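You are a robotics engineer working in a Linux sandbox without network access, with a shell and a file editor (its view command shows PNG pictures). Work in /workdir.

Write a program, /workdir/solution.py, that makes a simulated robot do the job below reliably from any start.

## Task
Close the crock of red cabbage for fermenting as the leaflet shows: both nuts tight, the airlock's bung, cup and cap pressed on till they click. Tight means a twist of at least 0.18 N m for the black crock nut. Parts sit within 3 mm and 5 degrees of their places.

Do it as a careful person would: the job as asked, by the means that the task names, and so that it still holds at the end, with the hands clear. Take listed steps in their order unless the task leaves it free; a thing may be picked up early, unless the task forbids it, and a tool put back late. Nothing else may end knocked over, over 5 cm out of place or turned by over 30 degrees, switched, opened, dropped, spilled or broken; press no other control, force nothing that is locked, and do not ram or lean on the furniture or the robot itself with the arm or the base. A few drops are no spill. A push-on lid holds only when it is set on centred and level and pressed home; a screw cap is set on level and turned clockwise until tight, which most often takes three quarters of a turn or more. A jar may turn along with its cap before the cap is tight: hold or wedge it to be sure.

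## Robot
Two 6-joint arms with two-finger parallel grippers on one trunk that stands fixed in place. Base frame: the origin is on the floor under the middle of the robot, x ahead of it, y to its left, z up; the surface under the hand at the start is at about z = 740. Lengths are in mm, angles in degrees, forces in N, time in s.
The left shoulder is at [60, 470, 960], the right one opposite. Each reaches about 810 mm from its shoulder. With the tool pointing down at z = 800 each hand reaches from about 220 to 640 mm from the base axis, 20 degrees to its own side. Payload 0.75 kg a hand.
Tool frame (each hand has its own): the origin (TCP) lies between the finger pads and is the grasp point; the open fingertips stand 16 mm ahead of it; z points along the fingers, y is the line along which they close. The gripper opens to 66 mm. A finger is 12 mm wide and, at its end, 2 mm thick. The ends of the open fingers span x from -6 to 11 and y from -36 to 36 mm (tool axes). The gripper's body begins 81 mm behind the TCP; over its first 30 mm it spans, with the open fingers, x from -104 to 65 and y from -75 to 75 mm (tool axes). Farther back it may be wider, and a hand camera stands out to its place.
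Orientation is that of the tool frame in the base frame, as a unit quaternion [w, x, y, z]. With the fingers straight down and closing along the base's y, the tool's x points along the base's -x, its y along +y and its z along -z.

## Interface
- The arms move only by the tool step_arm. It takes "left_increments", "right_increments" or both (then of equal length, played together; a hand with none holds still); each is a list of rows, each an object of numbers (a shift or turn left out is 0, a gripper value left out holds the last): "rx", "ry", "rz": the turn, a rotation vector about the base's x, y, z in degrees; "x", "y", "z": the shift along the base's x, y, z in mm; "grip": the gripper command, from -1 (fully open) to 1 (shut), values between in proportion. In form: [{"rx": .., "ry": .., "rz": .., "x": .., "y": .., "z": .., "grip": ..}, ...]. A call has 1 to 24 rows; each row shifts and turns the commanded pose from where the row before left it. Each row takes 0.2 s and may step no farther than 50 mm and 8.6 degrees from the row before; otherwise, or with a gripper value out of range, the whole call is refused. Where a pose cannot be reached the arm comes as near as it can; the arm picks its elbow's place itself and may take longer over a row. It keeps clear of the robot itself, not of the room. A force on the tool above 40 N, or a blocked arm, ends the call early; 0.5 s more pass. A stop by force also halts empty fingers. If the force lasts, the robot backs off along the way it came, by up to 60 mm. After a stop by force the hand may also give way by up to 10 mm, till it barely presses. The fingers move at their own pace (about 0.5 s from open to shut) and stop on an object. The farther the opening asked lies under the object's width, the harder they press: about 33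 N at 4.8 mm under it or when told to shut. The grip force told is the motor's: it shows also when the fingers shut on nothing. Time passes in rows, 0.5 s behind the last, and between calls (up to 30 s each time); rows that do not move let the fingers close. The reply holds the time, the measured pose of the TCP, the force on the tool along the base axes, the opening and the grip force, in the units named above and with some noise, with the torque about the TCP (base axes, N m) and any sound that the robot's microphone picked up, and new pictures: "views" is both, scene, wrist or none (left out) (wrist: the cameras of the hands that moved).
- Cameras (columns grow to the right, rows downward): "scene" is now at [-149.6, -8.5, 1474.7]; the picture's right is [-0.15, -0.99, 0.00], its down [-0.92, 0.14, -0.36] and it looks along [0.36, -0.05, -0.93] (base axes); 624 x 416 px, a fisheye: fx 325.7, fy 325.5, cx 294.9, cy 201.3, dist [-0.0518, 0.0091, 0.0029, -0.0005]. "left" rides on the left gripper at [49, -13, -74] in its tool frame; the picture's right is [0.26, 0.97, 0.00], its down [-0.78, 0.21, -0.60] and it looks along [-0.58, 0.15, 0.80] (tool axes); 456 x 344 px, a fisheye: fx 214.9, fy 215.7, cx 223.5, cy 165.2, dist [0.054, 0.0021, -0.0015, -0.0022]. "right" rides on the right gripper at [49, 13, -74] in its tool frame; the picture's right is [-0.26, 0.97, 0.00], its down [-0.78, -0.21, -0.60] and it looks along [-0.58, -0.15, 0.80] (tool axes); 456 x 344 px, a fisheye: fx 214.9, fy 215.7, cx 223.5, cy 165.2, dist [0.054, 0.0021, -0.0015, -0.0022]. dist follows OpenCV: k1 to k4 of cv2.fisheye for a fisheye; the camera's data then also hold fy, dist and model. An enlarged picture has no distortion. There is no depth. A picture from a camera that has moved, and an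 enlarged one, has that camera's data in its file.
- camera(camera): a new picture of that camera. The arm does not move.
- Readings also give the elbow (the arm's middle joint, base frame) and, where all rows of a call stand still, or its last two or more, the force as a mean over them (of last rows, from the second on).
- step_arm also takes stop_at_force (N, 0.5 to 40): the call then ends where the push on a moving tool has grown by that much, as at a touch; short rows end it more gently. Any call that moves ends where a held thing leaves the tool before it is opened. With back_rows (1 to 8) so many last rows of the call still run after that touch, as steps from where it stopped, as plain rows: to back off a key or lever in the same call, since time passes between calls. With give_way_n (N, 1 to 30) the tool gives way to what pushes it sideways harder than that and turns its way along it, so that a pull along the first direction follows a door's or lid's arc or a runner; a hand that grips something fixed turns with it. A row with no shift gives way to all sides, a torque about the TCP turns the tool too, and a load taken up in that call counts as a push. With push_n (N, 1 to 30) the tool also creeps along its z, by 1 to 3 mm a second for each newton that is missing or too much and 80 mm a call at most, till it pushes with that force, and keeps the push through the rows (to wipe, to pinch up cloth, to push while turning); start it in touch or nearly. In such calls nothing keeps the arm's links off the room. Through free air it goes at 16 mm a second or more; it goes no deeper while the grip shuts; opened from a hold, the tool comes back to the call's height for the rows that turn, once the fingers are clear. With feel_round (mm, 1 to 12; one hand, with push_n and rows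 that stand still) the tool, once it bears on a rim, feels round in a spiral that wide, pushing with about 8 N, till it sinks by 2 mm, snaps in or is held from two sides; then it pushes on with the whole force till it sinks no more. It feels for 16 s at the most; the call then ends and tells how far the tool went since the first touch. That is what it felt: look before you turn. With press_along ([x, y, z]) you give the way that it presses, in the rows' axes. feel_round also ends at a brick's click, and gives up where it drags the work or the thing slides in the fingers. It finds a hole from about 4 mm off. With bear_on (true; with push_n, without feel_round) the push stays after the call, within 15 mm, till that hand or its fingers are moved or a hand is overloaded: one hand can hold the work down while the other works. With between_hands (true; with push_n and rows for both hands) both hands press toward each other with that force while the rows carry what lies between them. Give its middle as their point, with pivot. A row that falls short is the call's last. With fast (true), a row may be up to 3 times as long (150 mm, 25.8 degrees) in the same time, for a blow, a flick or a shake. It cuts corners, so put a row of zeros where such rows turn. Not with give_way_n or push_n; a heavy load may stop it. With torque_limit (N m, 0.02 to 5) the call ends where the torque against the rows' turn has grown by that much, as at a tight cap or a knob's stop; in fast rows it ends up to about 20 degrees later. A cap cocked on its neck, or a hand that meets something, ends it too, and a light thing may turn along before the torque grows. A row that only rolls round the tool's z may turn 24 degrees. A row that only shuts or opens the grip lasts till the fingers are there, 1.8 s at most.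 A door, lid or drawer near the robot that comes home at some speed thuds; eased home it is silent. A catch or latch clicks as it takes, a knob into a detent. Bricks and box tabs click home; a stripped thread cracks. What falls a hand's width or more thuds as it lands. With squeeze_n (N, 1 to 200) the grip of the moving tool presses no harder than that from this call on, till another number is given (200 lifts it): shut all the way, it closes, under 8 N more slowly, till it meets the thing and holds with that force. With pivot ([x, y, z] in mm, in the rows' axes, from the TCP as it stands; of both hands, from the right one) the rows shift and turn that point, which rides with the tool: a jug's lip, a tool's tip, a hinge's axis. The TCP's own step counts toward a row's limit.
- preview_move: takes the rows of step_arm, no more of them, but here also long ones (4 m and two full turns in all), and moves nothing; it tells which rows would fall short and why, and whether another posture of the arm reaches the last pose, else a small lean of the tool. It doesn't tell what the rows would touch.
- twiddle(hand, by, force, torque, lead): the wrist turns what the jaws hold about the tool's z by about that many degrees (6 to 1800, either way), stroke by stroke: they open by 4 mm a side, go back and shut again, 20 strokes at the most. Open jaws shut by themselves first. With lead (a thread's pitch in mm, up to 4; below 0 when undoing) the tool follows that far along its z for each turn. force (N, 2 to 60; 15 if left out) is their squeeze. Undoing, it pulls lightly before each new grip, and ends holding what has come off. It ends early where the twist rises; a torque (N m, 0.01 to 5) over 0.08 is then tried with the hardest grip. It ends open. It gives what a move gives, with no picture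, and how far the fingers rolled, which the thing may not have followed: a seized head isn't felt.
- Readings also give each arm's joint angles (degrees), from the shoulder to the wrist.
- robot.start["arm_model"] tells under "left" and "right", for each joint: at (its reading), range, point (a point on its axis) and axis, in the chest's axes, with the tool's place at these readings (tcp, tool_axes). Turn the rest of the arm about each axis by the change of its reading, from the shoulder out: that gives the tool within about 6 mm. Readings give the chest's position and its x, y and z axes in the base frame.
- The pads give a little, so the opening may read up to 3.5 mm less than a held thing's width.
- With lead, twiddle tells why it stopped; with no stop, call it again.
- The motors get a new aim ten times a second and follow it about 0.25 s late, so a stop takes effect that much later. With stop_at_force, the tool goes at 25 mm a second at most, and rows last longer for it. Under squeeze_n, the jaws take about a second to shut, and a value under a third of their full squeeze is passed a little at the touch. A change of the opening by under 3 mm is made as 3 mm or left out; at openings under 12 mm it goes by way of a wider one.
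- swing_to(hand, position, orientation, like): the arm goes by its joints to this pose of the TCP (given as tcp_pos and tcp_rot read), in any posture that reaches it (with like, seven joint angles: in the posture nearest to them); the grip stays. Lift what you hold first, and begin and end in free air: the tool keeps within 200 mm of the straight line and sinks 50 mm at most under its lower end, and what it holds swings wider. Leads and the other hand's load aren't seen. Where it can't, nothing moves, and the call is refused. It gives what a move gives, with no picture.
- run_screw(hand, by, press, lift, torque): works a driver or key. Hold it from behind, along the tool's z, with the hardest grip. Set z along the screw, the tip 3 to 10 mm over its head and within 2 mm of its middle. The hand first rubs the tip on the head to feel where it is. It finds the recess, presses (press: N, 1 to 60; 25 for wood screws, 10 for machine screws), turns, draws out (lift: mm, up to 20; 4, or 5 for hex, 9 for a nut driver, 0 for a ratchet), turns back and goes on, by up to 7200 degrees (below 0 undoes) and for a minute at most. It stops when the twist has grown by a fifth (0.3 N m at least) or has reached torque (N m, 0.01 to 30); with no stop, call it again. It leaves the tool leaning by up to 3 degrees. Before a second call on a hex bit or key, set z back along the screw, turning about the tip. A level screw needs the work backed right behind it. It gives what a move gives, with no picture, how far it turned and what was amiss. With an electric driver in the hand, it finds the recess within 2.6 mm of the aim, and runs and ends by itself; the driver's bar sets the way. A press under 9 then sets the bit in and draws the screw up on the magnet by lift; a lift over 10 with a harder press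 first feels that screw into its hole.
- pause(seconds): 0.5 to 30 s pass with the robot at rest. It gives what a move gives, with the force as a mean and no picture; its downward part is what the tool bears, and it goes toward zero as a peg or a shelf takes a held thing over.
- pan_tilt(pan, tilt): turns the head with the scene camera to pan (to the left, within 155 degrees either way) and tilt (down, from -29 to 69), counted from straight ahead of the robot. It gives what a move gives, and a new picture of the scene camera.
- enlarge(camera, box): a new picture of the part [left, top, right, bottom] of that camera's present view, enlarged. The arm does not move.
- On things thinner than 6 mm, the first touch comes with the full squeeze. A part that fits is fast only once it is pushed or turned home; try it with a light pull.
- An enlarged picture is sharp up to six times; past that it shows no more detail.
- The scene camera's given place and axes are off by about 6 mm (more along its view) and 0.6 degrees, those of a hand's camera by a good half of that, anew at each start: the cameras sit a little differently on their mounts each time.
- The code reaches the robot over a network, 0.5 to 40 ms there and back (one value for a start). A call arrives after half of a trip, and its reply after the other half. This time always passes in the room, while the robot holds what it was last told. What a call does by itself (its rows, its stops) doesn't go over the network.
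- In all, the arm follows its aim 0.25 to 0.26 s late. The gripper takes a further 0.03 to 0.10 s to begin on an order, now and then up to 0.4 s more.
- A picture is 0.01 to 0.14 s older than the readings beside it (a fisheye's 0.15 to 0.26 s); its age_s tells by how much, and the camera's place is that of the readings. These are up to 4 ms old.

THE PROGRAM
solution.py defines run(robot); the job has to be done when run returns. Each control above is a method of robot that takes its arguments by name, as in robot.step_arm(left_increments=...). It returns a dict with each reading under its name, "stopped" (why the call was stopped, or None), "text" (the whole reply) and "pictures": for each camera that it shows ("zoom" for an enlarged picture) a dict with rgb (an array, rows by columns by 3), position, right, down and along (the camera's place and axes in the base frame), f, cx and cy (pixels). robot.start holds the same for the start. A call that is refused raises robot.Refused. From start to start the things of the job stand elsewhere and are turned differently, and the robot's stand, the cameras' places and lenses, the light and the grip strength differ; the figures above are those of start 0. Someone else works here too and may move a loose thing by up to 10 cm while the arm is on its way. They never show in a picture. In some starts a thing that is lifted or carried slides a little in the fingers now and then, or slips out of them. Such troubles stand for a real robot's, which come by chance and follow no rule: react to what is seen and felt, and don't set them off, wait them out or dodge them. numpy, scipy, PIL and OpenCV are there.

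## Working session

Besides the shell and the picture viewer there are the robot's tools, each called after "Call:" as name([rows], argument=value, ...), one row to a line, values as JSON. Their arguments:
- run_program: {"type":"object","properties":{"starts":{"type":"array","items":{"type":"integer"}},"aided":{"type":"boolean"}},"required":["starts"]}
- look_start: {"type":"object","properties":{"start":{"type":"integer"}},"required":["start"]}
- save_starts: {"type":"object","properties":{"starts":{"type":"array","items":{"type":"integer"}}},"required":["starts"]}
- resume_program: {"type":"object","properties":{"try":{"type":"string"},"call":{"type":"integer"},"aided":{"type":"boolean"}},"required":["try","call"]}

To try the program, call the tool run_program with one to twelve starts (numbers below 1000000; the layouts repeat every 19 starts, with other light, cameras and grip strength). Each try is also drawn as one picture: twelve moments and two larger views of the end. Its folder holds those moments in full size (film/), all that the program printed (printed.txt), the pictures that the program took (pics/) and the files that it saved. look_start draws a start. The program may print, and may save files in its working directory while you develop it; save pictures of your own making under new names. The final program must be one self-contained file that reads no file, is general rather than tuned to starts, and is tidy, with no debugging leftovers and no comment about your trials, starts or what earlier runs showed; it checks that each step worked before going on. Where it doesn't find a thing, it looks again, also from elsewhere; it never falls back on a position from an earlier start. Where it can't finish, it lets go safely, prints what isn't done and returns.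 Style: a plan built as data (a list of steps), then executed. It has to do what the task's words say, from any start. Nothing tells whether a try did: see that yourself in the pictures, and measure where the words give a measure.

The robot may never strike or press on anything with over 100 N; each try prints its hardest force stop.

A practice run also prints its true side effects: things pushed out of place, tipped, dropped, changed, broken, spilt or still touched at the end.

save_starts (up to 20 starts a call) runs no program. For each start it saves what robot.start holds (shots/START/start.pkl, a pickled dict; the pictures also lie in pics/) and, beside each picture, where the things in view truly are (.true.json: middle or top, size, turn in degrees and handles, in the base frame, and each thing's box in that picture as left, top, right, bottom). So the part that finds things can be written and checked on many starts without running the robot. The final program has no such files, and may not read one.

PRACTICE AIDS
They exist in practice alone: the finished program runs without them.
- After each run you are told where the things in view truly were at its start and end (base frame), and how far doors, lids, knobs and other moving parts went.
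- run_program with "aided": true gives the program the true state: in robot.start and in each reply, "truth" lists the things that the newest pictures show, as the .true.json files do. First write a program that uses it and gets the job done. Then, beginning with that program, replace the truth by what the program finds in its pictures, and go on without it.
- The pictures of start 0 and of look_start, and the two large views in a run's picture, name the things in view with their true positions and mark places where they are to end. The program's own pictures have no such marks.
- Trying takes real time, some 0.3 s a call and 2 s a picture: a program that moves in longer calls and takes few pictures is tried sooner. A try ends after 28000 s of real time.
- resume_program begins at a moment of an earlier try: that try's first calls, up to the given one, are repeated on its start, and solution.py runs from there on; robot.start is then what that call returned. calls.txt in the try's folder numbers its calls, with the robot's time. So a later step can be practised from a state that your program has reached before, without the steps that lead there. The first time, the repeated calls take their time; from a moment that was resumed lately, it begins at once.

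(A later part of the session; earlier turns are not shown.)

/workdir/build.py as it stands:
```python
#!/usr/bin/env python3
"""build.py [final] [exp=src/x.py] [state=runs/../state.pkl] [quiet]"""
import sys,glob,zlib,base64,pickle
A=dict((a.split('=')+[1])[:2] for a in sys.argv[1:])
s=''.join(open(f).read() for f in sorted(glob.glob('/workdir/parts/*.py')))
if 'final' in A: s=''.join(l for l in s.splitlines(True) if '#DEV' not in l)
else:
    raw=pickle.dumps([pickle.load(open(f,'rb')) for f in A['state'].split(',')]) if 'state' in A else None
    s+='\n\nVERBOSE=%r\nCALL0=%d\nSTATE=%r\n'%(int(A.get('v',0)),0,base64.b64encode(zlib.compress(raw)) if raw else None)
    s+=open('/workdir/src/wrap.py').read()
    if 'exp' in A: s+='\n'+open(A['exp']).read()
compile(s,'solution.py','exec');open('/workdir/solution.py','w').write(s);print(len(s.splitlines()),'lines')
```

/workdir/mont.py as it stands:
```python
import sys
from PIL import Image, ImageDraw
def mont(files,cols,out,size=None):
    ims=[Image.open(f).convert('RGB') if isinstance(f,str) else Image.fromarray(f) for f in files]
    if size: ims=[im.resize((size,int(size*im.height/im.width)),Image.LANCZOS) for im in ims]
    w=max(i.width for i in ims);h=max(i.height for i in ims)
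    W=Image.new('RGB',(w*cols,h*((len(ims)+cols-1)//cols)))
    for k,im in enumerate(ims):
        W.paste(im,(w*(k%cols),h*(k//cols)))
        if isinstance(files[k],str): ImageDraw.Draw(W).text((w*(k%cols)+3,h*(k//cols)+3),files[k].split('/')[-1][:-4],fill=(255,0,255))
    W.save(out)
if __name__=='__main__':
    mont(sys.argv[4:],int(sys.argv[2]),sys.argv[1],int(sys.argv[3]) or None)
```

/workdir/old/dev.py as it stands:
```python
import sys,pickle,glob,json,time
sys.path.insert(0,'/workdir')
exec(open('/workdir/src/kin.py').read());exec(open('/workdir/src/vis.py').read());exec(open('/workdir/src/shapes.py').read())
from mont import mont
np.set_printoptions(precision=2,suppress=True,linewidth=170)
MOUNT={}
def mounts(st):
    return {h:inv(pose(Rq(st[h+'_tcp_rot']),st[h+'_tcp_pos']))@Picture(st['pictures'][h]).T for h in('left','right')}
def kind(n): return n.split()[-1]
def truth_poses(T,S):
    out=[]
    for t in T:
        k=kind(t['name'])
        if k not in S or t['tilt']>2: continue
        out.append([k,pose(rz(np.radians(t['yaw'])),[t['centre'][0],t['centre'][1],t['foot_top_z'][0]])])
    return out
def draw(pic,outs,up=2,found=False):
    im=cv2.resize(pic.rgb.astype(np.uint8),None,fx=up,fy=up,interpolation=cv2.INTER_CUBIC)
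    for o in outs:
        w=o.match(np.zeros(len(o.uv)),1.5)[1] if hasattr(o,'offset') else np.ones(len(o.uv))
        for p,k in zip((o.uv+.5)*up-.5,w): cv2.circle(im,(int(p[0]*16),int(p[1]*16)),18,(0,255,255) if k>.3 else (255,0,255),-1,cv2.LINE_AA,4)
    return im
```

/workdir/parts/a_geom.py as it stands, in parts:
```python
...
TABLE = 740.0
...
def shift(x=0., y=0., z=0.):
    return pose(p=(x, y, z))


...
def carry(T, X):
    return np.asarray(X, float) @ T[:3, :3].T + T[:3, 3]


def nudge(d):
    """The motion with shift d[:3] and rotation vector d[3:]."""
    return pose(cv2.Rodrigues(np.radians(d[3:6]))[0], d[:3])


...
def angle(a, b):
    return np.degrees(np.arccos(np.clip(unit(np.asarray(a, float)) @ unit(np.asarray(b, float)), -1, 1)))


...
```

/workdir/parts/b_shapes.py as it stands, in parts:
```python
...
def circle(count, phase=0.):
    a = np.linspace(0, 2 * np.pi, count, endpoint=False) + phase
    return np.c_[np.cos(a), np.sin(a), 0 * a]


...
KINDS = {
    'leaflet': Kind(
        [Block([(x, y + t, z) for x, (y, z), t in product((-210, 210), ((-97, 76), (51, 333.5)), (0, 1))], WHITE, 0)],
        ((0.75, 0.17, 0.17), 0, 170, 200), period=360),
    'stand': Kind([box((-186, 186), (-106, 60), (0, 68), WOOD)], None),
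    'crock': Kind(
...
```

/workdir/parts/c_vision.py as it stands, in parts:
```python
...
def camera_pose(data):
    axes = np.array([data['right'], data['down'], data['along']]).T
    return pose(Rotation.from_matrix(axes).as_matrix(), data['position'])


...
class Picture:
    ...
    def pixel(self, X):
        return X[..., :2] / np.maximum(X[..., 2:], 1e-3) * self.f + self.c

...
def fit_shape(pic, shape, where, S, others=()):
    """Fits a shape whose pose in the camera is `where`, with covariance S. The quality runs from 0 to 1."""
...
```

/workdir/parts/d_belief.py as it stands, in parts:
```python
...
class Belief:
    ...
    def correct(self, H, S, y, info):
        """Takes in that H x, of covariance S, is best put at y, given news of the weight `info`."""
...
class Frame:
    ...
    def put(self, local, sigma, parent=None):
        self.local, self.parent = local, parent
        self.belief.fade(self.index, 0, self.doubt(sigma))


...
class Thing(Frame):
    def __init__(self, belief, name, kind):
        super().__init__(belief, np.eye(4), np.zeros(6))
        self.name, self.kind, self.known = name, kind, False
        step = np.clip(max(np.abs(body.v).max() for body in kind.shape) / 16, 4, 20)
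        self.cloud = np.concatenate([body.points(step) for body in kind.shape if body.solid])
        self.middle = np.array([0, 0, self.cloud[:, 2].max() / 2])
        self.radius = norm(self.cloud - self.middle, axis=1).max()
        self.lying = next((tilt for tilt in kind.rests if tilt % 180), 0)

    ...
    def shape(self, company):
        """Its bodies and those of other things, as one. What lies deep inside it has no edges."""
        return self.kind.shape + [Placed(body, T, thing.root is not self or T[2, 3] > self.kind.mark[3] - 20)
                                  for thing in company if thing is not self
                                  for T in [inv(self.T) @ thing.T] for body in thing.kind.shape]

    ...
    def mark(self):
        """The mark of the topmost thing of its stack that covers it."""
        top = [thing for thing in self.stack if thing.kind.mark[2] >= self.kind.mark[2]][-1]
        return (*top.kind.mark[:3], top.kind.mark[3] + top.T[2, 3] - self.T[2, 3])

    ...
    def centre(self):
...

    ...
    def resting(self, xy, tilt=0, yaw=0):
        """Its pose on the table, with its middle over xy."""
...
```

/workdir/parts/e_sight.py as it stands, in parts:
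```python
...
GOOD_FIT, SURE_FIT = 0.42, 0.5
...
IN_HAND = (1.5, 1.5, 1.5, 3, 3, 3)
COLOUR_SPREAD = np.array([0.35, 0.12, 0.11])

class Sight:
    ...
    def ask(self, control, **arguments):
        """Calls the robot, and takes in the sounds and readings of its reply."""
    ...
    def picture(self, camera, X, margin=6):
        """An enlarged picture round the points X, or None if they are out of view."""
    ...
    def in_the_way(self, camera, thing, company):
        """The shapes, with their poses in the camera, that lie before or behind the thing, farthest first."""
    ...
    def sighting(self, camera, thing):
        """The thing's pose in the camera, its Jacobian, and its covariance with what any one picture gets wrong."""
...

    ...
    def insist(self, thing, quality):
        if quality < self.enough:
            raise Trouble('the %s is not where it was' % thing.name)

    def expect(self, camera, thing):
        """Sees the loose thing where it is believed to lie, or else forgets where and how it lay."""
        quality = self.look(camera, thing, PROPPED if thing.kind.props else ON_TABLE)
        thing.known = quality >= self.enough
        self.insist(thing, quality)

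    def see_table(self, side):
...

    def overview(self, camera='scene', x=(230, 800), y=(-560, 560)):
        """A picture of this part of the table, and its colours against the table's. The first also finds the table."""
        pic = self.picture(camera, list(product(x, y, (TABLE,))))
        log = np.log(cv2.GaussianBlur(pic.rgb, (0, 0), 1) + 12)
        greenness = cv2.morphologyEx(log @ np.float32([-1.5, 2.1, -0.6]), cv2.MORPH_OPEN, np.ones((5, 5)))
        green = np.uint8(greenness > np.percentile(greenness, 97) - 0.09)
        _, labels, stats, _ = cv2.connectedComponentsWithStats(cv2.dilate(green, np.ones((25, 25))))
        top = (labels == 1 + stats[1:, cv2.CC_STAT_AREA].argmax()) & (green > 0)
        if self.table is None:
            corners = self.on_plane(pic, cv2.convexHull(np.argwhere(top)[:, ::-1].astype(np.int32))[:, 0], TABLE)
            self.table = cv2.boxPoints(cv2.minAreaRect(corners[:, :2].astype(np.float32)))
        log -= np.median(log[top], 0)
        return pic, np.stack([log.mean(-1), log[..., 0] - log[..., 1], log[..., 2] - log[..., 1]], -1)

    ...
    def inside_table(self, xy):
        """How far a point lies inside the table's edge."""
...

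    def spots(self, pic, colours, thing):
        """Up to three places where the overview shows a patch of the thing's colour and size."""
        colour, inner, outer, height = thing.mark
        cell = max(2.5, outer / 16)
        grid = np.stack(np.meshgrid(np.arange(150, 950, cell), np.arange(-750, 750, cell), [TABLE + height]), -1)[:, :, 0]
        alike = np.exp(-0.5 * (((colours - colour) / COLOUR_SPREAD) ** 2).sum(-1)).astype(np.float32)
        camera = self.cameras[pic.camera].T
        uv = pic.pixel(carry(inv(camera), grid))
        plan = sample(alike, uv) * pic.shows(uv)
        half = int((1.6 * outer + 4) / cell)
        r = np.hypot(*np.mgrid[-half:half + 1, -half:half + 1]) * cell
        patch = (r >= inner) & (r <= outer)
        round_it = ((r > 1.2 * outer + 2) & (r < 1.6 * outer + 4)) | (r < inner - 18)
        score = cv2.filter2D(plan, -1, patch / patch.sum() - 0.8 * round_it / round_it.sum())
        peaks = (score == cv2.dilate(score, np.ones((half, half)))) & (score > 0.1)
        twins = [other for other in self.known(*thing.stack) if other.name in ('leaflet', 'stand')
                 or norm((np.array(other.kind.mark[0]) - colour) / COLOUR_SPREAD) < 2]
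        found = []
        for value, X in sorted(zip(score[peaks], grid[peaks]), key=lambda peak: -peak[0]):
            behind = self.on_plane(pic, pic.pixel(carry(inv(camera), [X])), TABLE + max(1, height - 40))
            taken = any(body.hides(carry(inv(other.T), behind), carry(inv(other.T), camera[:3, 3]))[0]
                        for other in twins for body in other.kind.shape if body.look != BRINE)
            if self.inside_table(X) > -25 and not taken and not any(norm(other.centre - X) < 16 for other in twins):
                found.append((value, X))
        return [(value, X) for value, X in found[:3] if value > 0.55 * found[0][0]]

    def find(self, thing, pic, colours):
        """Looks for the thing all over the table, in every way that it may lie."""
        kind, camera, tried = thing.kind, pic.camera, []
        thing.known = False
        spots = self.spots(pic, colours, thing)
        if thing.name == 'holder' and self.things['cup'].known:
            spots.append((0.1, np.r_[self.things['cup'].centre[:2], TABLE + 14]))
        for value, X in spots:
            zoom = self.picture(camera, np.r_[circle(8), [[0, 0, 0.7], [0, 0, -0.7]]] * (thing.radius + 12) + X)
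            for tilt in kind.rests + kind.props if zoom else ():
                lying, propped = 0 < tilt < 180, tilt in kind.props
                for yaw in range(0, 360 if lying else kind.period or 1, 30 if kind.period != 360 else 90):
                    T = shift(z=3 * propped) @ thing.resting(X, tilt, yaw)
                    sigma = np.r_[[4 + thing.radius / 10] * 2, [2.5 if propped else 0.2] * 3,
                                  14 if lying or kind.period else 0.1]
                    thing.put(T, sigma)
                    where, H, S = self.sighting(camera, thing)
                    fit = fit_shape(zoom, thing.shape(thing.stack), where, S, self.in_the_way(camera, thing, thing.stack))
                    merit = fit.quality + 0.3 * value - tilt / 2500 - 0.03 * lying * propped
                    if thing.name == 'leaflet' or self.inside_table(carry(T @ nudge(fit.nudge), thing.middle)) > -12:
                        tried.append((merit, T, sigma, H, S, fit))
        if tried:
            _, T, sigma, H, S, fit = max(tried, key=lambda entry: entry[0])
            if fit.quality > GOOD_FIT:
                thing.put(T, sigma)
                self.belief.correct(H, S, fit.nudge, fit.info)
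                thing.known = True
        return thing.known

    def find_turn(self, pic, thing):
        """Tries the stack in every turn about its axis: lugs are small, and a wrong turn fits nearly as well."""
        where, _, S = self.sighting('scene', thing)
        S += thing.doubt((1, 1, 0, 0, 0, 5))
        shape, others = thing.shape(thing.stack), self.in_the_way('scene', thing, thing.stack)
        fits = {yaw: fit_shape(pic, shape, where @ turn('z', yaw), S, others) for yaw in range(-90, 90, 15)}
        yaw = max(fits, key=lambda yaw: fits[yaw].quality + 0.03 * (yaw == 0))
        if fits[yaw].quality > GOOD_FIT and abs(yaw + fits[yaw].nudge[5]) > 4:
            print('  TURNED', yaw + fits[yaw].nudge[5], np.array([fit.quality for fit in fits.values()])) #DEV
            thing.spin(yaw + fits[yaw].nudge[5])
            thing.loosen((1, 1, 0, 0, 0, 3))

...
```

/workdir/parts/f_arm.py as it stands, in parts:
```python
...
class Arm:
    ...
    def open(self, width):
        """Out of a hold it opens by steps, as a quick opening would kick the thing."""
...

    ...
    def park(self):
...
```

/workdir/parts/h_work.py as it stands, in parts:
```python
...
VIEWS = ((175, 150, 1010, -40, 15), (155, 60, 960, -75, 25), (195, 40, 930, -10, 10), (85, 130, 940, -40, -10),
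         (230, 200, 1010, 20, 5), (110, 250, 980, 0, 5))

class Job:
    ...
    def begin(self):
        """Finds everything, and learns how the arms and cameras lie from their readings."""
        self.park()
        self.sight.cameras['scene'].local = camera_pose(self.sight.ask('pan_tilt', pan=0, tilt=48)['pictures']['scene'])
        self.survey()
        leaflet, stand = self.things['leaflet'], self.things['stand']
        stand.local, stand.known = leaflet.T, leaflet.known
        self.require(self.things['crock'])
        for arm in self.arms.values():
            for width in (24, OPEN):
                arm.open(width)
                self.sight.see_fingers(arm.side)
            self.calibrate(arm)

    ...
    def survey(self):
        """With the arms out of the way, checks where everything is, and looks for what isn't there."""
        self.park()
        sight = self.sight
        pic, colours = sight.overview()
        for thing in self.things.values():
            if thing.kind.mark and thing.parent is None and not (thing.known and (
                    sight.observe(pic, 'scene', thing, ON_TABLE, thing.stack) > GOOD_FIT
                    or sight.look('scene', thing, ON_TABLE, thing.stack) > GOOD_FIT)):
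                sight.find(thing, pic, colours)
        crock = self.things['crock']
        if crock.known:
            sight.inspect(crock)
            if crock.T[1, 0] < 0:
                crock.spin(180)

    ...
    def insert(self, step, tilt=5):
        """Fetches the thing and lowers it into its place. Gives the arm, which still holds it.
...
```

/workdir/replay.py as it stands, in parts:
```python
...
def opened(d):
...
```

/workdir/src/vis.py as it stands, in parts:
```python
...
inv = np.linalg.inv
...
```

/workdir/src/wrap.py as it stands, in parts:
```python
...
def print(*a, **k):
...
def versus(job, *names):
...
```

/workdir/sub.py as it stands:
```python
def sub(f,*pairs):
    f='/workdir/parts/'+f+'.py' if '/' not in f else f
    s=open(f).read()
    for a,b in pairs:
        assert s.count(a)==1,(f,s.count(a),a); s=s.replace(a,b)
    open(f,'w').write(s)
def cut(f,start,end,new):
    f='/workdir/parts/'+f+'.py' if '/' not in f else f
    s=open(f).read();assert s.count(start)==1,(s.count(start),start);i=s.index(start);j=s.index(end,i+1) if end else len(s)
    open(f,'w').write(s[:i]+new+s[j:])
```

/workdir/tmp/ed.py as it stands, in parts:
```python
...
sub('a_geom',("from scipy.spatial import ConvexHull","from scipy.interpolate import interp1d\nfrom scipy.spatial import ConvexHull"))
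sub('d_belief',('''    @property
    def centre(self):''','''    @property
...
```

Call:
run_program(starts=[1004,1013], aided=true)

```text
start 1004: the program ran to its end; ended at 282 s after 239 calls; force stops 0; side effects: none; picture: runs/044_start1004/film.png
truly, at the start (base frame, mm): red cabbage crock middle [483.0, 53.0, 806.0], turned -91.0 degrees; cabbage press middle [346.0, 326.0, 761.0], turned -2.0 degrees; crock weight middle [331.0, 199.0, 752.0], turned -101.0 degrees; crock gasket middle [508.0, 302.0, 744.0], turned -90.0 degrees; crock lid middle [497.0, -149.0, 754.0], turned 0.0 degrees; airlock float middle [433.0, -274.0, 759.0], turned 102.0 degrees; black crock nut middle [324.0, -1.0, 749.0], turned 157.0 degrees; black crock nut middle [265.0, 18.0, 749.0], turned 171.0 degrees; airlock bung middle [327.0, -137.0, 752.0], turned -90.0 degrees; airlock cup middle [311.0, 98.0, 760.0], turned -84.0 degrees; airlock cap middle [297.0, -199.0, 750.0], turned -101.0 degrees; airlock holder middle [310.0, -75.0, 750.0], turned -90.0 degrees; fermenting crock leaflet middle [694.0, 76.0, 943.0], turned -89.0 degrees
truly, at the end (base frame, mm): red cabbage crock middle [483.0, 53.0, 806.0], turned -91.0 degrees; cabbage press middle [346.0, 326.0, 761.0], turned -2.0 degrees; crock weight middle [331.0, 199.0, 752.0], turned -101.0 degrees; crock gasket middle [508.0, 302.0, 744.0], turned -90.0 degrees; crock lid middle [497.0, -149.0, 754.0], turned 0.0 degrees; airlock float middle [433.0, -274.0, 759.0], turned 102.0 degrees; black crock nut middle [324.0, -1.0, 749.0], turned 157.0 degrees; black crock nut middle [265.0, 18.0, 749.0], turned 171.0 degrees; airlock bung middle [327.0, -137.0, 752.0], turned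 -90.0 degrees; airlock cup middle [311.0, 98.0, 760.0], turned -84.0 degrees; airlock cap middle [297.0, -199.0, 750.0], turned -101.0 degrees
truly, parts that move: light switch rocker turns from -7 (shut) to 7 (open) degrees: 7 at the start, 7 to 7 on the way, 7 at the end
>> 6 survey 
>> 34 calibrate left
>> 53 calibrate right
   vs truth: crock [1, 1, 0] t0/0; press [3, 4, 0] t0/0; weight [2, 3, 0] t0/0; gasket [3, 3, 0] t0/0; lid [1, 1, 0] t0/0; float UNKNOWN; nut [1, 2, 0] t0/0; nut [1, 2, 0] t0/0; bung [1, 1, 0] t0/0; cup [1, 2, 0] t85/85; cap [0, 1, 1] t0/0
left (175, 150, 1010, -40, 15) crock:ok lid:BAD[589. -89. 754.] t0 press:ok gasket:ok weight:ok cap:- bung:ok leftN:ok rightN:ok float:- cup:ok
left (155, 60, 960, -75, 25) crock:ok lid:ok press:- gasket:- weight:- cap:- bung:ok leftN:- rightN:- float:- cup:-
left (195, 40, 930, -10, 10) crock:ok lid:ok press:ok gasket:ok weight:ok cap:- bung:ok leftN:ok rightN:- float:BAD[ 417. -272.  751.] t90 cup:ok
left (85, 130, 940, -40, -10) crock:ok lid:- press:ok gasket:ok weight:ok cap:- bung:- leftN:ok rightN:- float:- cup:ok
left (230, 200, 1010, 20, 5) crock:- lid:- press:ok gasket:- weight:- cap:- bung:- leftN:- rightN:- float:- cup:-
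left (110, 250, 980, 0, 5) crock:- lid:- press:ok gasket:ok weight:- cap:- bung:- leftN:- rightN:- float:BAD[466. 438. 751.] t90 cup:-
right (175, 150, 1010, -40, 15) crock:ok lid:ok press:BAD[347. 337. 761.] t0 gasket:- weight:ok cap:- bung:ok leftN:ok rightN:ok float:BAD[ 435. -275.  759.] t0 cup:ok
right (155, 60, 960, -75, 25) crock:ok lid:- press:ok gasket:ok weight:ok cap:- bung:- leftN:- rightN:- float:- cup:-
right (195, 40, 930, -10, 10) crock:ok lid:ok press:- gasket:- weight:ok cap:- bung:ok leftN:ok rightN:- float:BAD[ 432. -271.  759.] t0 cup:ok
right (85, 130, 940, -40, -10) crock:ok lid:ok press:- gasket:- weight:- cap:- bung:ok leftN:- rightN:- float:BAD[ 433. -274.  759.] t0 cup:ok
right (230, 200, 1010, 20, 5) crock:- lid:- press:- gasket:- weight:- cap:- bung:- leftN:- rightN:- float:- cup:-
right (110, 250, 980, 0, 5) crock:- lid:- press:- gasket:- weight:- cap:- bung:- leftN:- rightN:- float:- cup:-
CPU 113 s

start 1013: the program ran to its end; ended at 269 s after 237 calls; force stops 0; side effects: none; picture: runs/044_start1013/film.png
truly, at the start (base frame, mm): red cabbage crock middle [473.0, 79.0, 806.0], turned -92.0 degrees; cabbage press middle [342.0, 331.0, 761.0], turned -88.0 degrees; crock weight middle [329.0, 195.0, 752.0], turned -45.0 degrees; crock gasket middle [519.0, 290.0, 744.0], turned -95.0 degrees; crock lid middle [497.0, -151.0, 754.0], turned -7.0 degrees; airlock float middle [349.0, -213.0, 759.0], turned -175.0 degrees; black crock nut middle [340.0, 115.0, 749.0], turned -4.0 degrees; black crock nut middle [265.0, -9.0, 749.0], turned 102.0 degrees; airlock bung middle [330.0, 30.0, 752.0], turned -169.0 degrees; airlock cup middle [315.0, -145.0, 776.0], turned -67.0 degrees; airlock cap middle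 [282.0, -221.0, 750.0], turned 83.0 degrees; airlock holder middle [315.0, -145.0, 750.0], turned -67.0 degrees; fermenting crock leaflet middle [678.0, 77.0, 943.0], turned -89.0 degrees
truly, at the end (base frame, mm): red cabbage crock middle [473.0, 79.0, 806.0], turned -92.0 degrees; cabbage press middle [342.0, 331.0, 761.0], turned -88.0 degrees; crock weight middle [329.0, 195.0, 752.0], turned -45.0 degrees; crock gasket middle [519.0, 290.0, 744.0], turned -95.0 degrees; crock lid middle [497.0, -151.0, 754.0], turned -7.0 degrees; airlock float middle [349.0, -213.0, 759.0], turned -175.0 degrees; black crock nut middle [340.0, 115.0, 749.0], turned -4.0 degrees; black crock nut middle [265.0, -9.0, 749.0], turned 102.0 degrees; airlock bung middle [330.0, 30.0, 752.0], turned -169.0 degrees; airlock cup middle [315.0, -145.0, 776.0], turned -67.0 degrees; airlock cap middle [282.0, -221.0, 750.0], turned 83.0 degrees
>> 6 survey 
>> 33 calibrate left
>> 52 calibrate right
   vs truth: crock [-1, 9, 0] t0/0; press [-3, 10, 0] t0/0; weight [-3, 9, 0] t0/0; gasket [-2, 11, 0] t0/0; lid [0, 9, 0] t0/0; float [1, 7, 0] t0/0; nut [-2, 8, 0] t0/0; nut [-2, 8, 0] t0/0; bung [-2, 8, 0] t0/0; cup [1, 7, 1] t2/0; cap [0, 7, 1] t0/0
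left (175, 150, 1010, -40, 15) crock:ok lid:- press:ok gasket:ok weight:ok cap:- bung:ok leftN:ok rightN:ok float:BAD[ 261. -229.  751.] t90 cup:-
left (155, 60, 960, -75, 25) crock:- lid:ok press:- gasket:- weight:- cap:- bung:- leftN:- rightN:- float:BAD[ 349. -213.  759.] t0 cup:-
left (195, 40, 930, -10, 10) crock:ok lid:- press:- gasket:ok weight:ok cap:- bung:ok leftN:ok rightN:- float:- cup:-
left (85, 130, 940, -40, -10) crock:ok lid:- press:ok gasket:ok weight:ok cap:- bung:ok leftN:- rightN:- float:- cup:-
left (230, 200, 1010, 20, 5) crock:- lid:- press:ok gasket:- weight:- cap:- bung:- leftN:- rightN:- float:- cup:-
left (110, 250, 980, 0, 5) crock:- lid:- press:ok gasket:ok weight:- cap:- bung:- leftN:- rightN:- float:- cup:-
right (175, 150, 1010, -40, 15) crock:ok lid:ok press:ok gasket:- weight:ok cap:- bung:ok leftN:ok rightN:ok float:ok cup:ok
right (155, 60, 960, -75, 25) crock:ok lid:- press:ok gasket:ok weight:- cap:- bung:- leftN:- rightN:- float:- cup:-
right (195, 40, 930, -10, 10) crock:ok lid:ok press:ok gasket:- weight:ok cap:- bung:ok leftN:ok rightN:- float:- cup:ok
right (85, 130, 940, -40, -10) crock:ok lid:ok press:- gasket:- weight:- cap:- bung:ok leftN:- rightN:- float:BAD[ 643. -260.  751.] t90 cup:-
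right (230, 200, 1010, 20, 5) crock:- lid:- press:- gasket:- weight:- cap:- bung:- leftN:- rightN:- float:- cup:-
right (110, 250, 980, 0, 5) crock:- lid:- press:- gasket:- weight:- cap:- bung:- leftN:- rightN:- float:- cup:-
CPU 104 s
```

```bash
cd /workdir && python3 mont.py tmp/m.jpg 4 450 runs/044_start1004/ov_left_[0-5].jpg runs/044_start1004/ov_right_[0-5].jpg && ls runs/044_start1004/pics | head -50 | tr '\n' ' '
```

```text
000_left.json 000_left.png 000_right.json 000_right.png 000_scene.json 000_scene.png 008_scene.json 008_scene.png 009_zoom.json 009_zoom.png 010_zoom.json 010_zoom.png 011_zoom.json 011_zoom.png 012_zoom.json 012_zoom.png 013_zoom.json 013_zoom.png 014_zoom.json 014_zoom.png 015_zoom.json 015_zoom.png 016_zoom.json 016_zoom.png 017_zoom.json 017_zoom.png 018_zoom.json 018_zoom.png 019_zoom.json 019_zoom.png 021_zoom.json 021_zoom.png 022_zoom.json 022_zoom.png 023_zoom.json 023_zoom.png 024_zoom.json 024_zoom.png 025_zoom.json 025_zoom.png 026_zoom.json 026_zoom.png 027_zoom.json 027_zoom.png 028_zoom.json 028_zoom.png 030_zoom.json 030_zoom.png 031_zoom.json 031_zoom.png 
```

View /workdir/tmp/m.jpg

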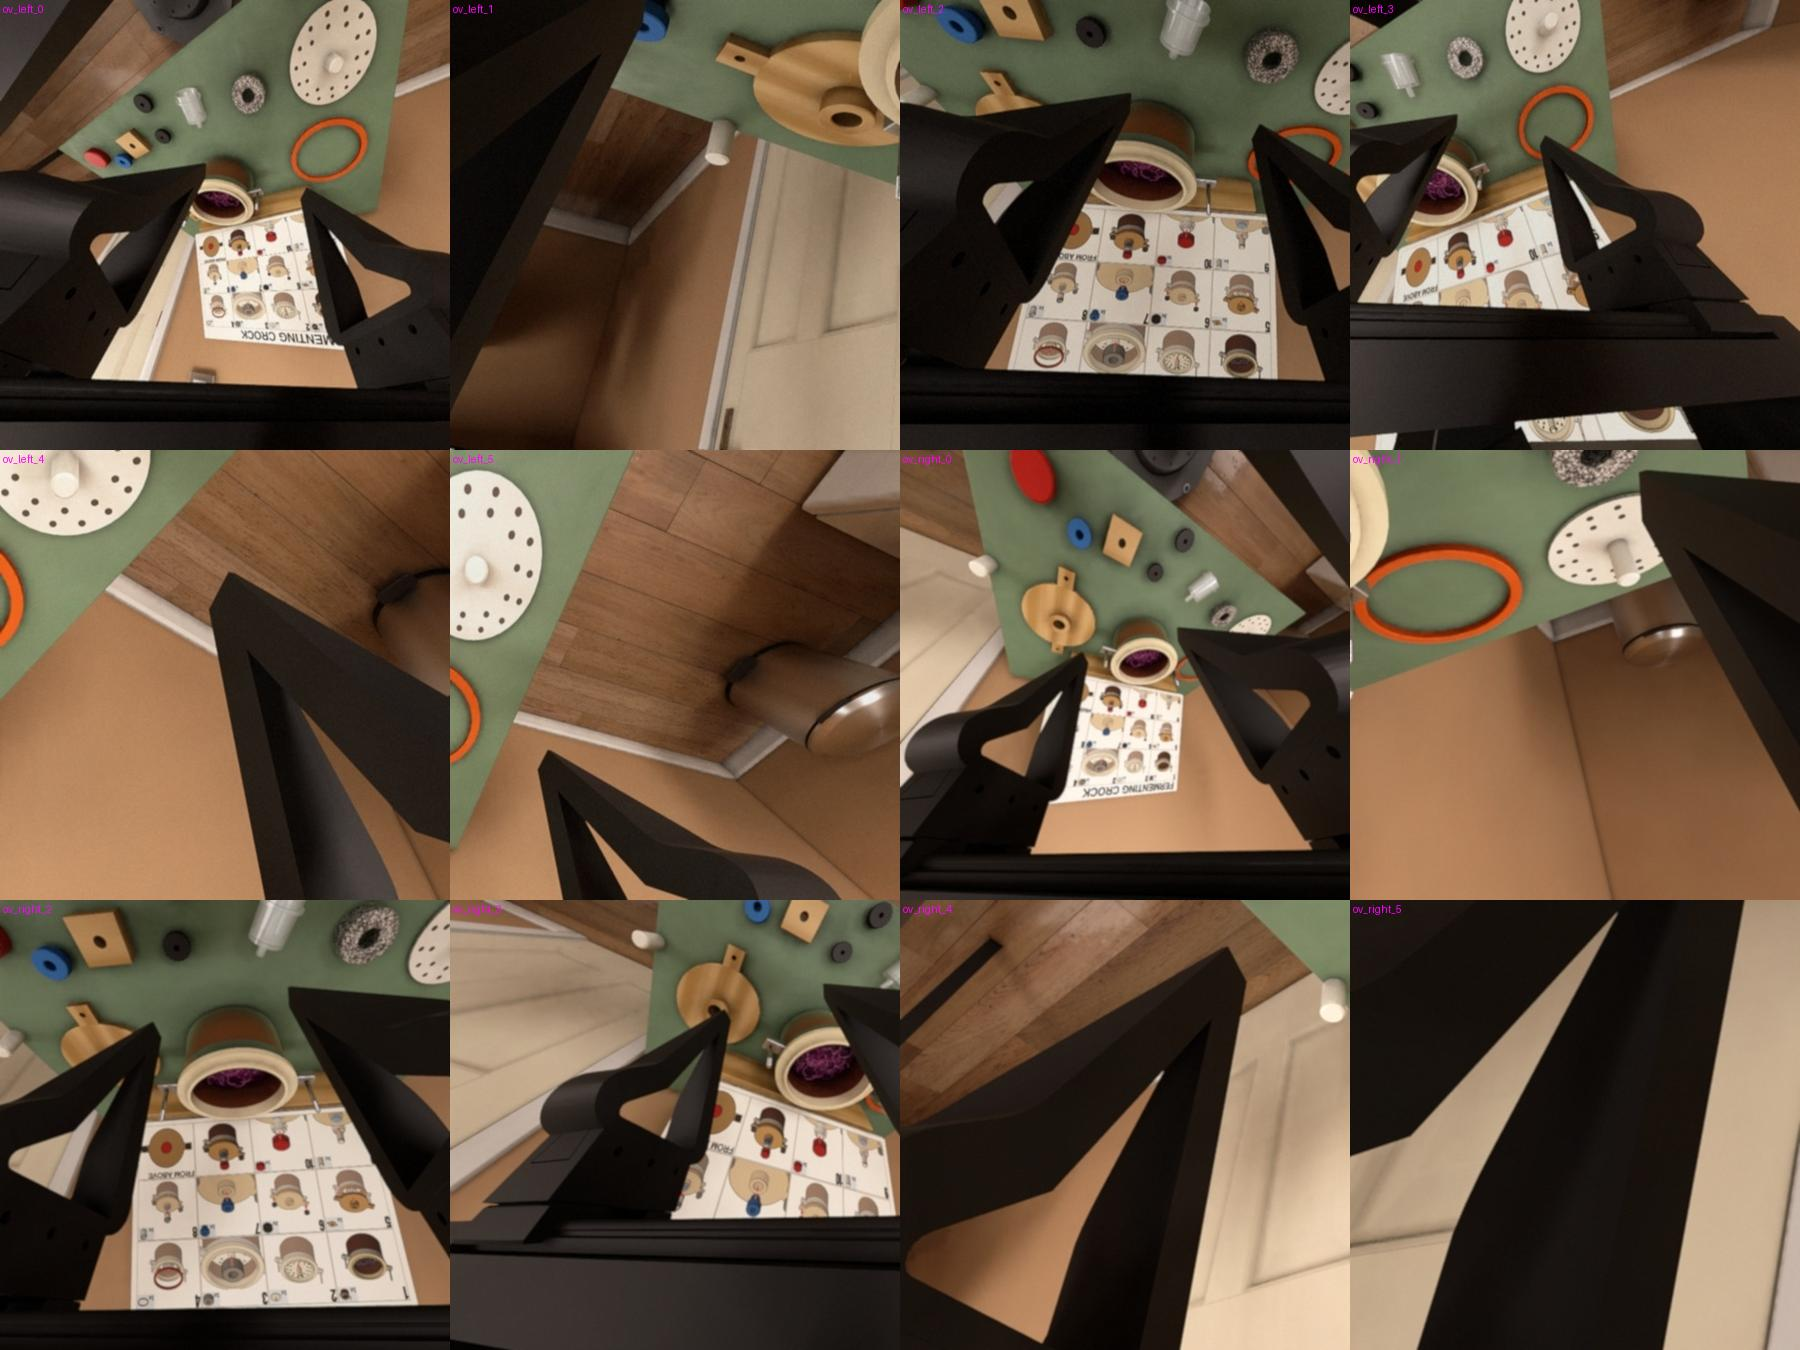

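```bash
cd /workdir && cat dev.py | head -60; cat > tmp/r1.py <<'EOF'
from replay import *
d='/workdir/runs/044_start1004'
R,W,TT=opened(d)
pic,col=W.overview()
print(W.table)
for th in W.things.values():
    if th.kind.mark is None: continue
    sp=W.spots(pic,col,th)
    ok=W.find(th,pic,col)
    print(th.name,ok,th.centre.round(0),[(round(float(v),2),X[:2].round(0),round(W.inside_table(X))) for v,X in sp])
uv=pic.pixel(carry(inv(W.cameras['scene'].T),[[433,-274,760]]))[0].astype(int)
print(uv,pic.size)
im=cv2.resize(pic.rgb[uv[1]-50:uv[1]+50,uv[0]-60:uv[0]+60],None,fx=6,fy=6,interpolation=cv2.INTER_CUBIC)
alike=np.exp(-0.5*(((col-KINDS['float'].mark[0])/COLOUR_SPREAD)**2).sum(-1))
a=cv2.resize(np.dstack([alike]*3)[uv[1]-50:uv[1]+50,uv[0]-60:uv[0]+60]*255,None,fx=6,fy=6,interpolation=cv2.INTER_CUBIC)
cv2.imwrite('/workdir/tmp/m.jpg',np.clip(np.hstack([im[...,::-1],a]),0,255).astype(np.uint8))
EOF
./py tmp/r1.py
```

```text
import sys,pickle,glob,json,time
sys.path.insert(0,'/workdir')
exec(''.join(open(f).read() for f in sorted(glob.glob('/workdir/parts/*.py'))))
from mont import mont
np.set_printoptions(precision=2,suppress=True,linewidth=170)
def draw(pic,fits,up=1):
    im=cv2.resize(pic.rgb.astype(np.uint8),None,fx=up,fy=up,interpolation=cv2.INTER_CUBIC)
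    for f,where in fits:
        o=f.outline
        if o is None: continue
        w=o.match(where,1.5)[1]
        for p,k in zip((pic.pixel(carry(where,o.X))+.5)*up-.5,w): cv2.circle(im,(int(p[0]*16),int(p[1]*16)),16,(0,255,255) if k>.3 else (255,0,255),-1,cv2.LINE_AA,4)
    return im
def truth_things(W,truth):
    nuts=['left nut','right nut'];out={}
    for t in sorted(truth,key=lambda t:-t['centre'][1]):
        k=t['name'].split()[-1]
        if k=='nut': k=nuts.pop(0)
        if k in W.things: out[k]=t
    return out
[[ 230.85 -265.1 ]
 [ 772.44 -266.97]
 [ 774.84  428.27]
 [ 233.26  430.15]]
leaflet True [697.  87. 907.] [(0.17, array([756.,  26.]), 18)]
crock True [483.  62. 806.] [(0.42, array([477.,  64.]), 245)]
lid True [ 494. -141.  754.] [(0.65, array([ 491., -141.]), 125), (0.36, array([638., 201.]), 137)]
press True [349. 336. 761.] [(0.43, array([346., 334.]), 96)]
gasket True [509. 310. 744.] [(0.39, array([511., 308.]), 121)]
weight True [333. 205. 752.] [(0.67, array([338., 205.]), 105), (0.44, array([350., 448.]), -18)]
cap True [ 297. -193.  750.] [(0.49, array([ 298., -192.]), 66)]
bung True [ 328. -131.  752.] [(0.61, array([ 330., -132.]), 99)]
left nut True [325.   5. 749.] [(0.61, array([268.,  22.]), 36), (0.6, array([325.,   5.]), 93)]
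right nut True [267.  24. 749.] [(0.61, array([268.,  22.]), 36)]
float False [292. 108. 751.] [(0.66, array([350., 428.]), 2), (0.55, array([325., 100.]), 93), (0.5, array([292., 108.]), 60)]
cup True [311. 103. 760.] [(0.75, array([302., 105.]), 70), (0.55, array([345., 435.]), -5)]
holder False [311. 103. 750.] [(0.52, array([628., 240.]), 147), (0.51, array([630., 165.]), 144), (0.5, array([625., -85.]), 148)]
[435 317] [624 624]
```

View /workdir/tmp/m.jpg

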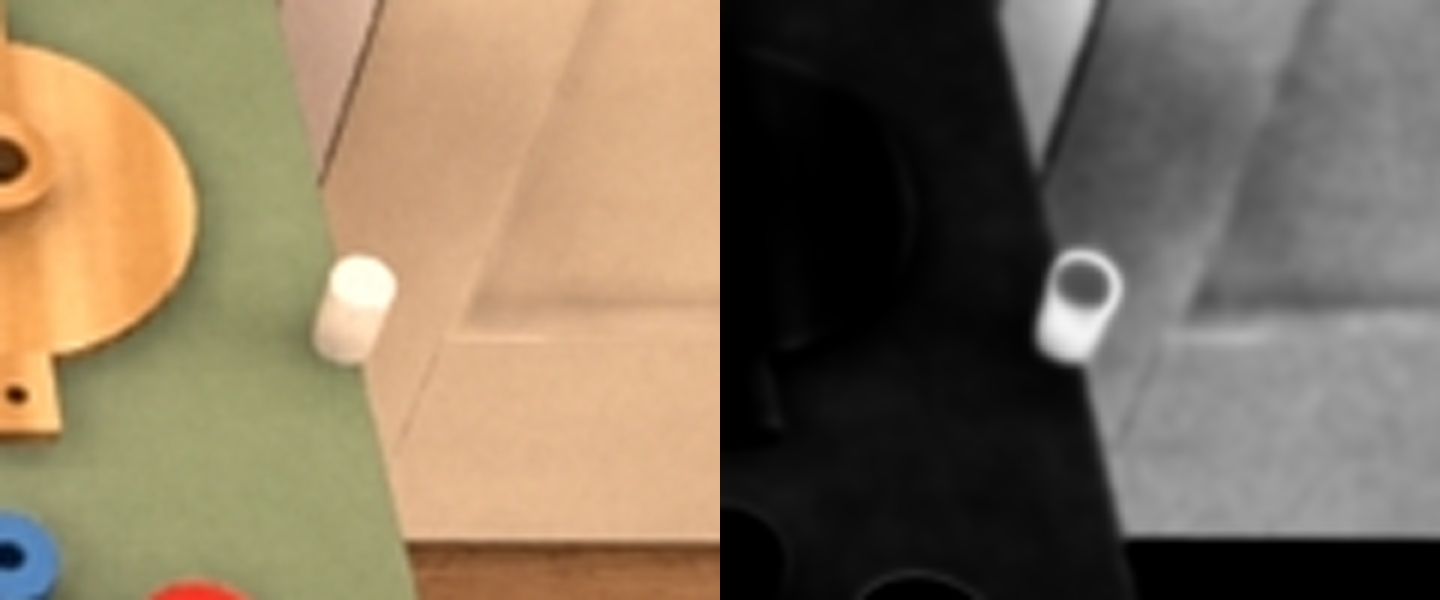

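```bash
cd /workdir && cat > tmp/e5.py <<'EOF'
from sub import *
sub('e_sight',
("""    def overview(self, camera='scene', x=(230, 800), y=(-560, 560)):
        \"\"\"A picture of this part of the table, and its colours against the table's. The first also finds the table.\"\"\"
        pic = self.picture(camera, list(product(x, y, (TABLE,))))
""","""    def overview(self, camera='scene'):
        \"\"\"A picture of all that the arms reach, and its colours against the table's. The first also finds the table.\"\"\"
        pic = self.picture(camera, list(product(np.linspace(230, 800, 9), np.linspace(-560, 560, 15), (TABLE,))))
"""),
("Up to three places where the overview shows a patch of the thing's colour and size.","The likeliest places where the overview shows a patch of the thing's colour and size."),
("        return [(value, X) for value, X in found[:3] if value > 0.55 * found[0][0]]","        return found[:8]"),
("""        thing.known = quality >= self.enough
        self.insist(thing, quality)
""","""        if quality < self.enough:
            thing.known = False
            thing.missed.append(thing.centre)
        self.insist(thing, quality)
"""),
("""        alike = np.exp(-0.5 * (((colours - colour) / COLOUR_SPREAD) ** 2).sum(-1)).astype(np.float32)
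""","""        spread = np.maximum(COLOUR_SPREAD, 0.2 * np.abs(colour))
        alike = np.exp(-0.5 * (((colours - colour) / spread) ** 2).sum(-1)).astype(np.float32)
"""),
("COLOUR_SPREAD = np","Find = namedtuple('Find', 'merit T sigma H S fit')\nCOLOUR_SPREAD = np"),
)
cut('e_sight','    def find(self, thing','    def find_turn(','''    def finds_at(self, camera, thing, X, bonus):
        """Yields the good fits of the thing about X, in every way that it may lie. Where it was missed, they count less."""
        kind, zoom = thing.kind, self.picture(camera, np.r_[circle(8), [[0, 0, 0.7], [0, 0, -0.7]]] * (thing.radius + 12) + X)
        for tilt in kind.rests + kind.props if zoom else ():
            lying, propped = 0 < tilt < 180, tilt in kind.props
            for yaw in range(0, 360 if lying else kind.period or 1, 30 if kind.period != 360 else 90):
                T = shift(z=3 * propped) @ thing.resting(X, tilt, yaw)
                sigma = np.r_[[4 + thing.radius / 10] * 2, [2.5 if propped else 0.2] * 3, 14 if lying or kind.period else 0.1]
                thing.put(T, sigma)
                where, H, S = self.sighting(camera, thing)
                fit = fit_shape(zoom, thing.shape(thing.stack), where, S, self.in_the_way(camera, thing, thing.stack))
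                centre = carry(T @ nudge(fit.nudge), thing.middle)
                if fit.quality > GOOD_FIT and (self.inside_table(centre) > -12 or thing.name == 'leaflet'):
                    misses = sum(norm(centre - place) < 15 for place in thing.missed)
                    yield Find(fit.quality + bonus - tilt / 2500 - 0.03 * lying * propped - 0.2 * misses, T, sigma, H, S, fit)

    def find(self, thing, pic, colours):
        """Looks for the thing all over the table. Weak spots are tried only where the strong ones give nothing sure."""
        spots, finds = self.spots(pic, colours, thing), []
        if thing.name == 'holder' and self.things['cup'].known:
            spots.insert(0, (0.1, np.r_[self.things['cup'].centre[:2], TABLE + 14]))
        for rank, (value, X) in enumerate(spots):
            if (rank < 3 and value > 0.55 * spots[0][0]) or not any(find.merit > 0.7 for find in finds):
                new = list(self.finds_at(pic.camera, thing, X, 0.3 * value)) #DEV
                if new: b = max(new, key=lambda f: f.merit); print('   spot %s %s #%d %.2f merit %.2f q %.2f sup %.0f' % (pic.camera, thing.name, rank, value, b.merit, b.fit.quality, b.fit.support), carry(b.T @ nudge(b.fit.nudge), thing.middle).round(0), round(angle(b.T[:3, 2], (0, 0, 1)))) #DEV
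                finds += new; continue #DEV
                finds += self.finds_at(pic.camera, thing, X, 0.3 * value)
        thing.known = bool(finds)
        if finds:
            best = max(finds, key=lambda find: find.merit)
            thing.put(best.T, best.sigma)
            self.belief.correct(best.H, best.S, best.fit.nudge, best.fit.info)
        return thing.known

''')
sub('d_belief',("self.name, self.kind, self.known = name, kind, False","self.name, self.kind, self.known, self.missed = name, kind, False, []"))
sub('h_work',
("""        leaflet, stand = self.things['leaflet'], self.things['stand']
        stand.local, stand.known = leaflet.T, leaflet.known
""",""),
("""            if thing.kind.mark and thing.parent is None and not (thing.known and (""",
"""            if thing.name == 'stand':
                if not thing.known:
                    thing.local, thing.known = self.things['leaflet'].T, self.things['leaflet'].known
            elif thing.parent is None and not (thing.known and ("""),
("(230, 200, 1010, 20, 5), (110, 250, 980, 0, 5))","(230, 170, 1010, -10, 25), (130, 220, 1000, -20, 10))"),
)
EOF
./py tmp/e5.py; cat > src/x8.py <<'EOF'
def experiment(robot):
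    global print
    job = Job(robot); job.park()
    job.sight.cameras['scene'].local = camera_pose(job.sight.ask('pan_tilt', pan=0, tilt=48)['pictures']['scene'])
    out = []
    old = print
    print = lambda *a, **k: out.append(' '.join(map(str, a)))
    job.survey(); out.append('--'); job.survey()
    print = old
    truth = robot.last_truth
    open('spots.txt', 'w').write('\n'.join(out))
    import json; json.dump([t for l in robot.log for t in l[3].get('truth') or []], open('truth.json', 'w'))
    job.robot.last_truth = list({(t['name'], t['centre'][0] // 20, t['centre'][1] // 20): t for l in robot.log for t in l[3].get('truth') or []}.values())
    versus(job)
EOF
python3 build.py exp=src/x8.py v=0
```

```text
2025 lines
```

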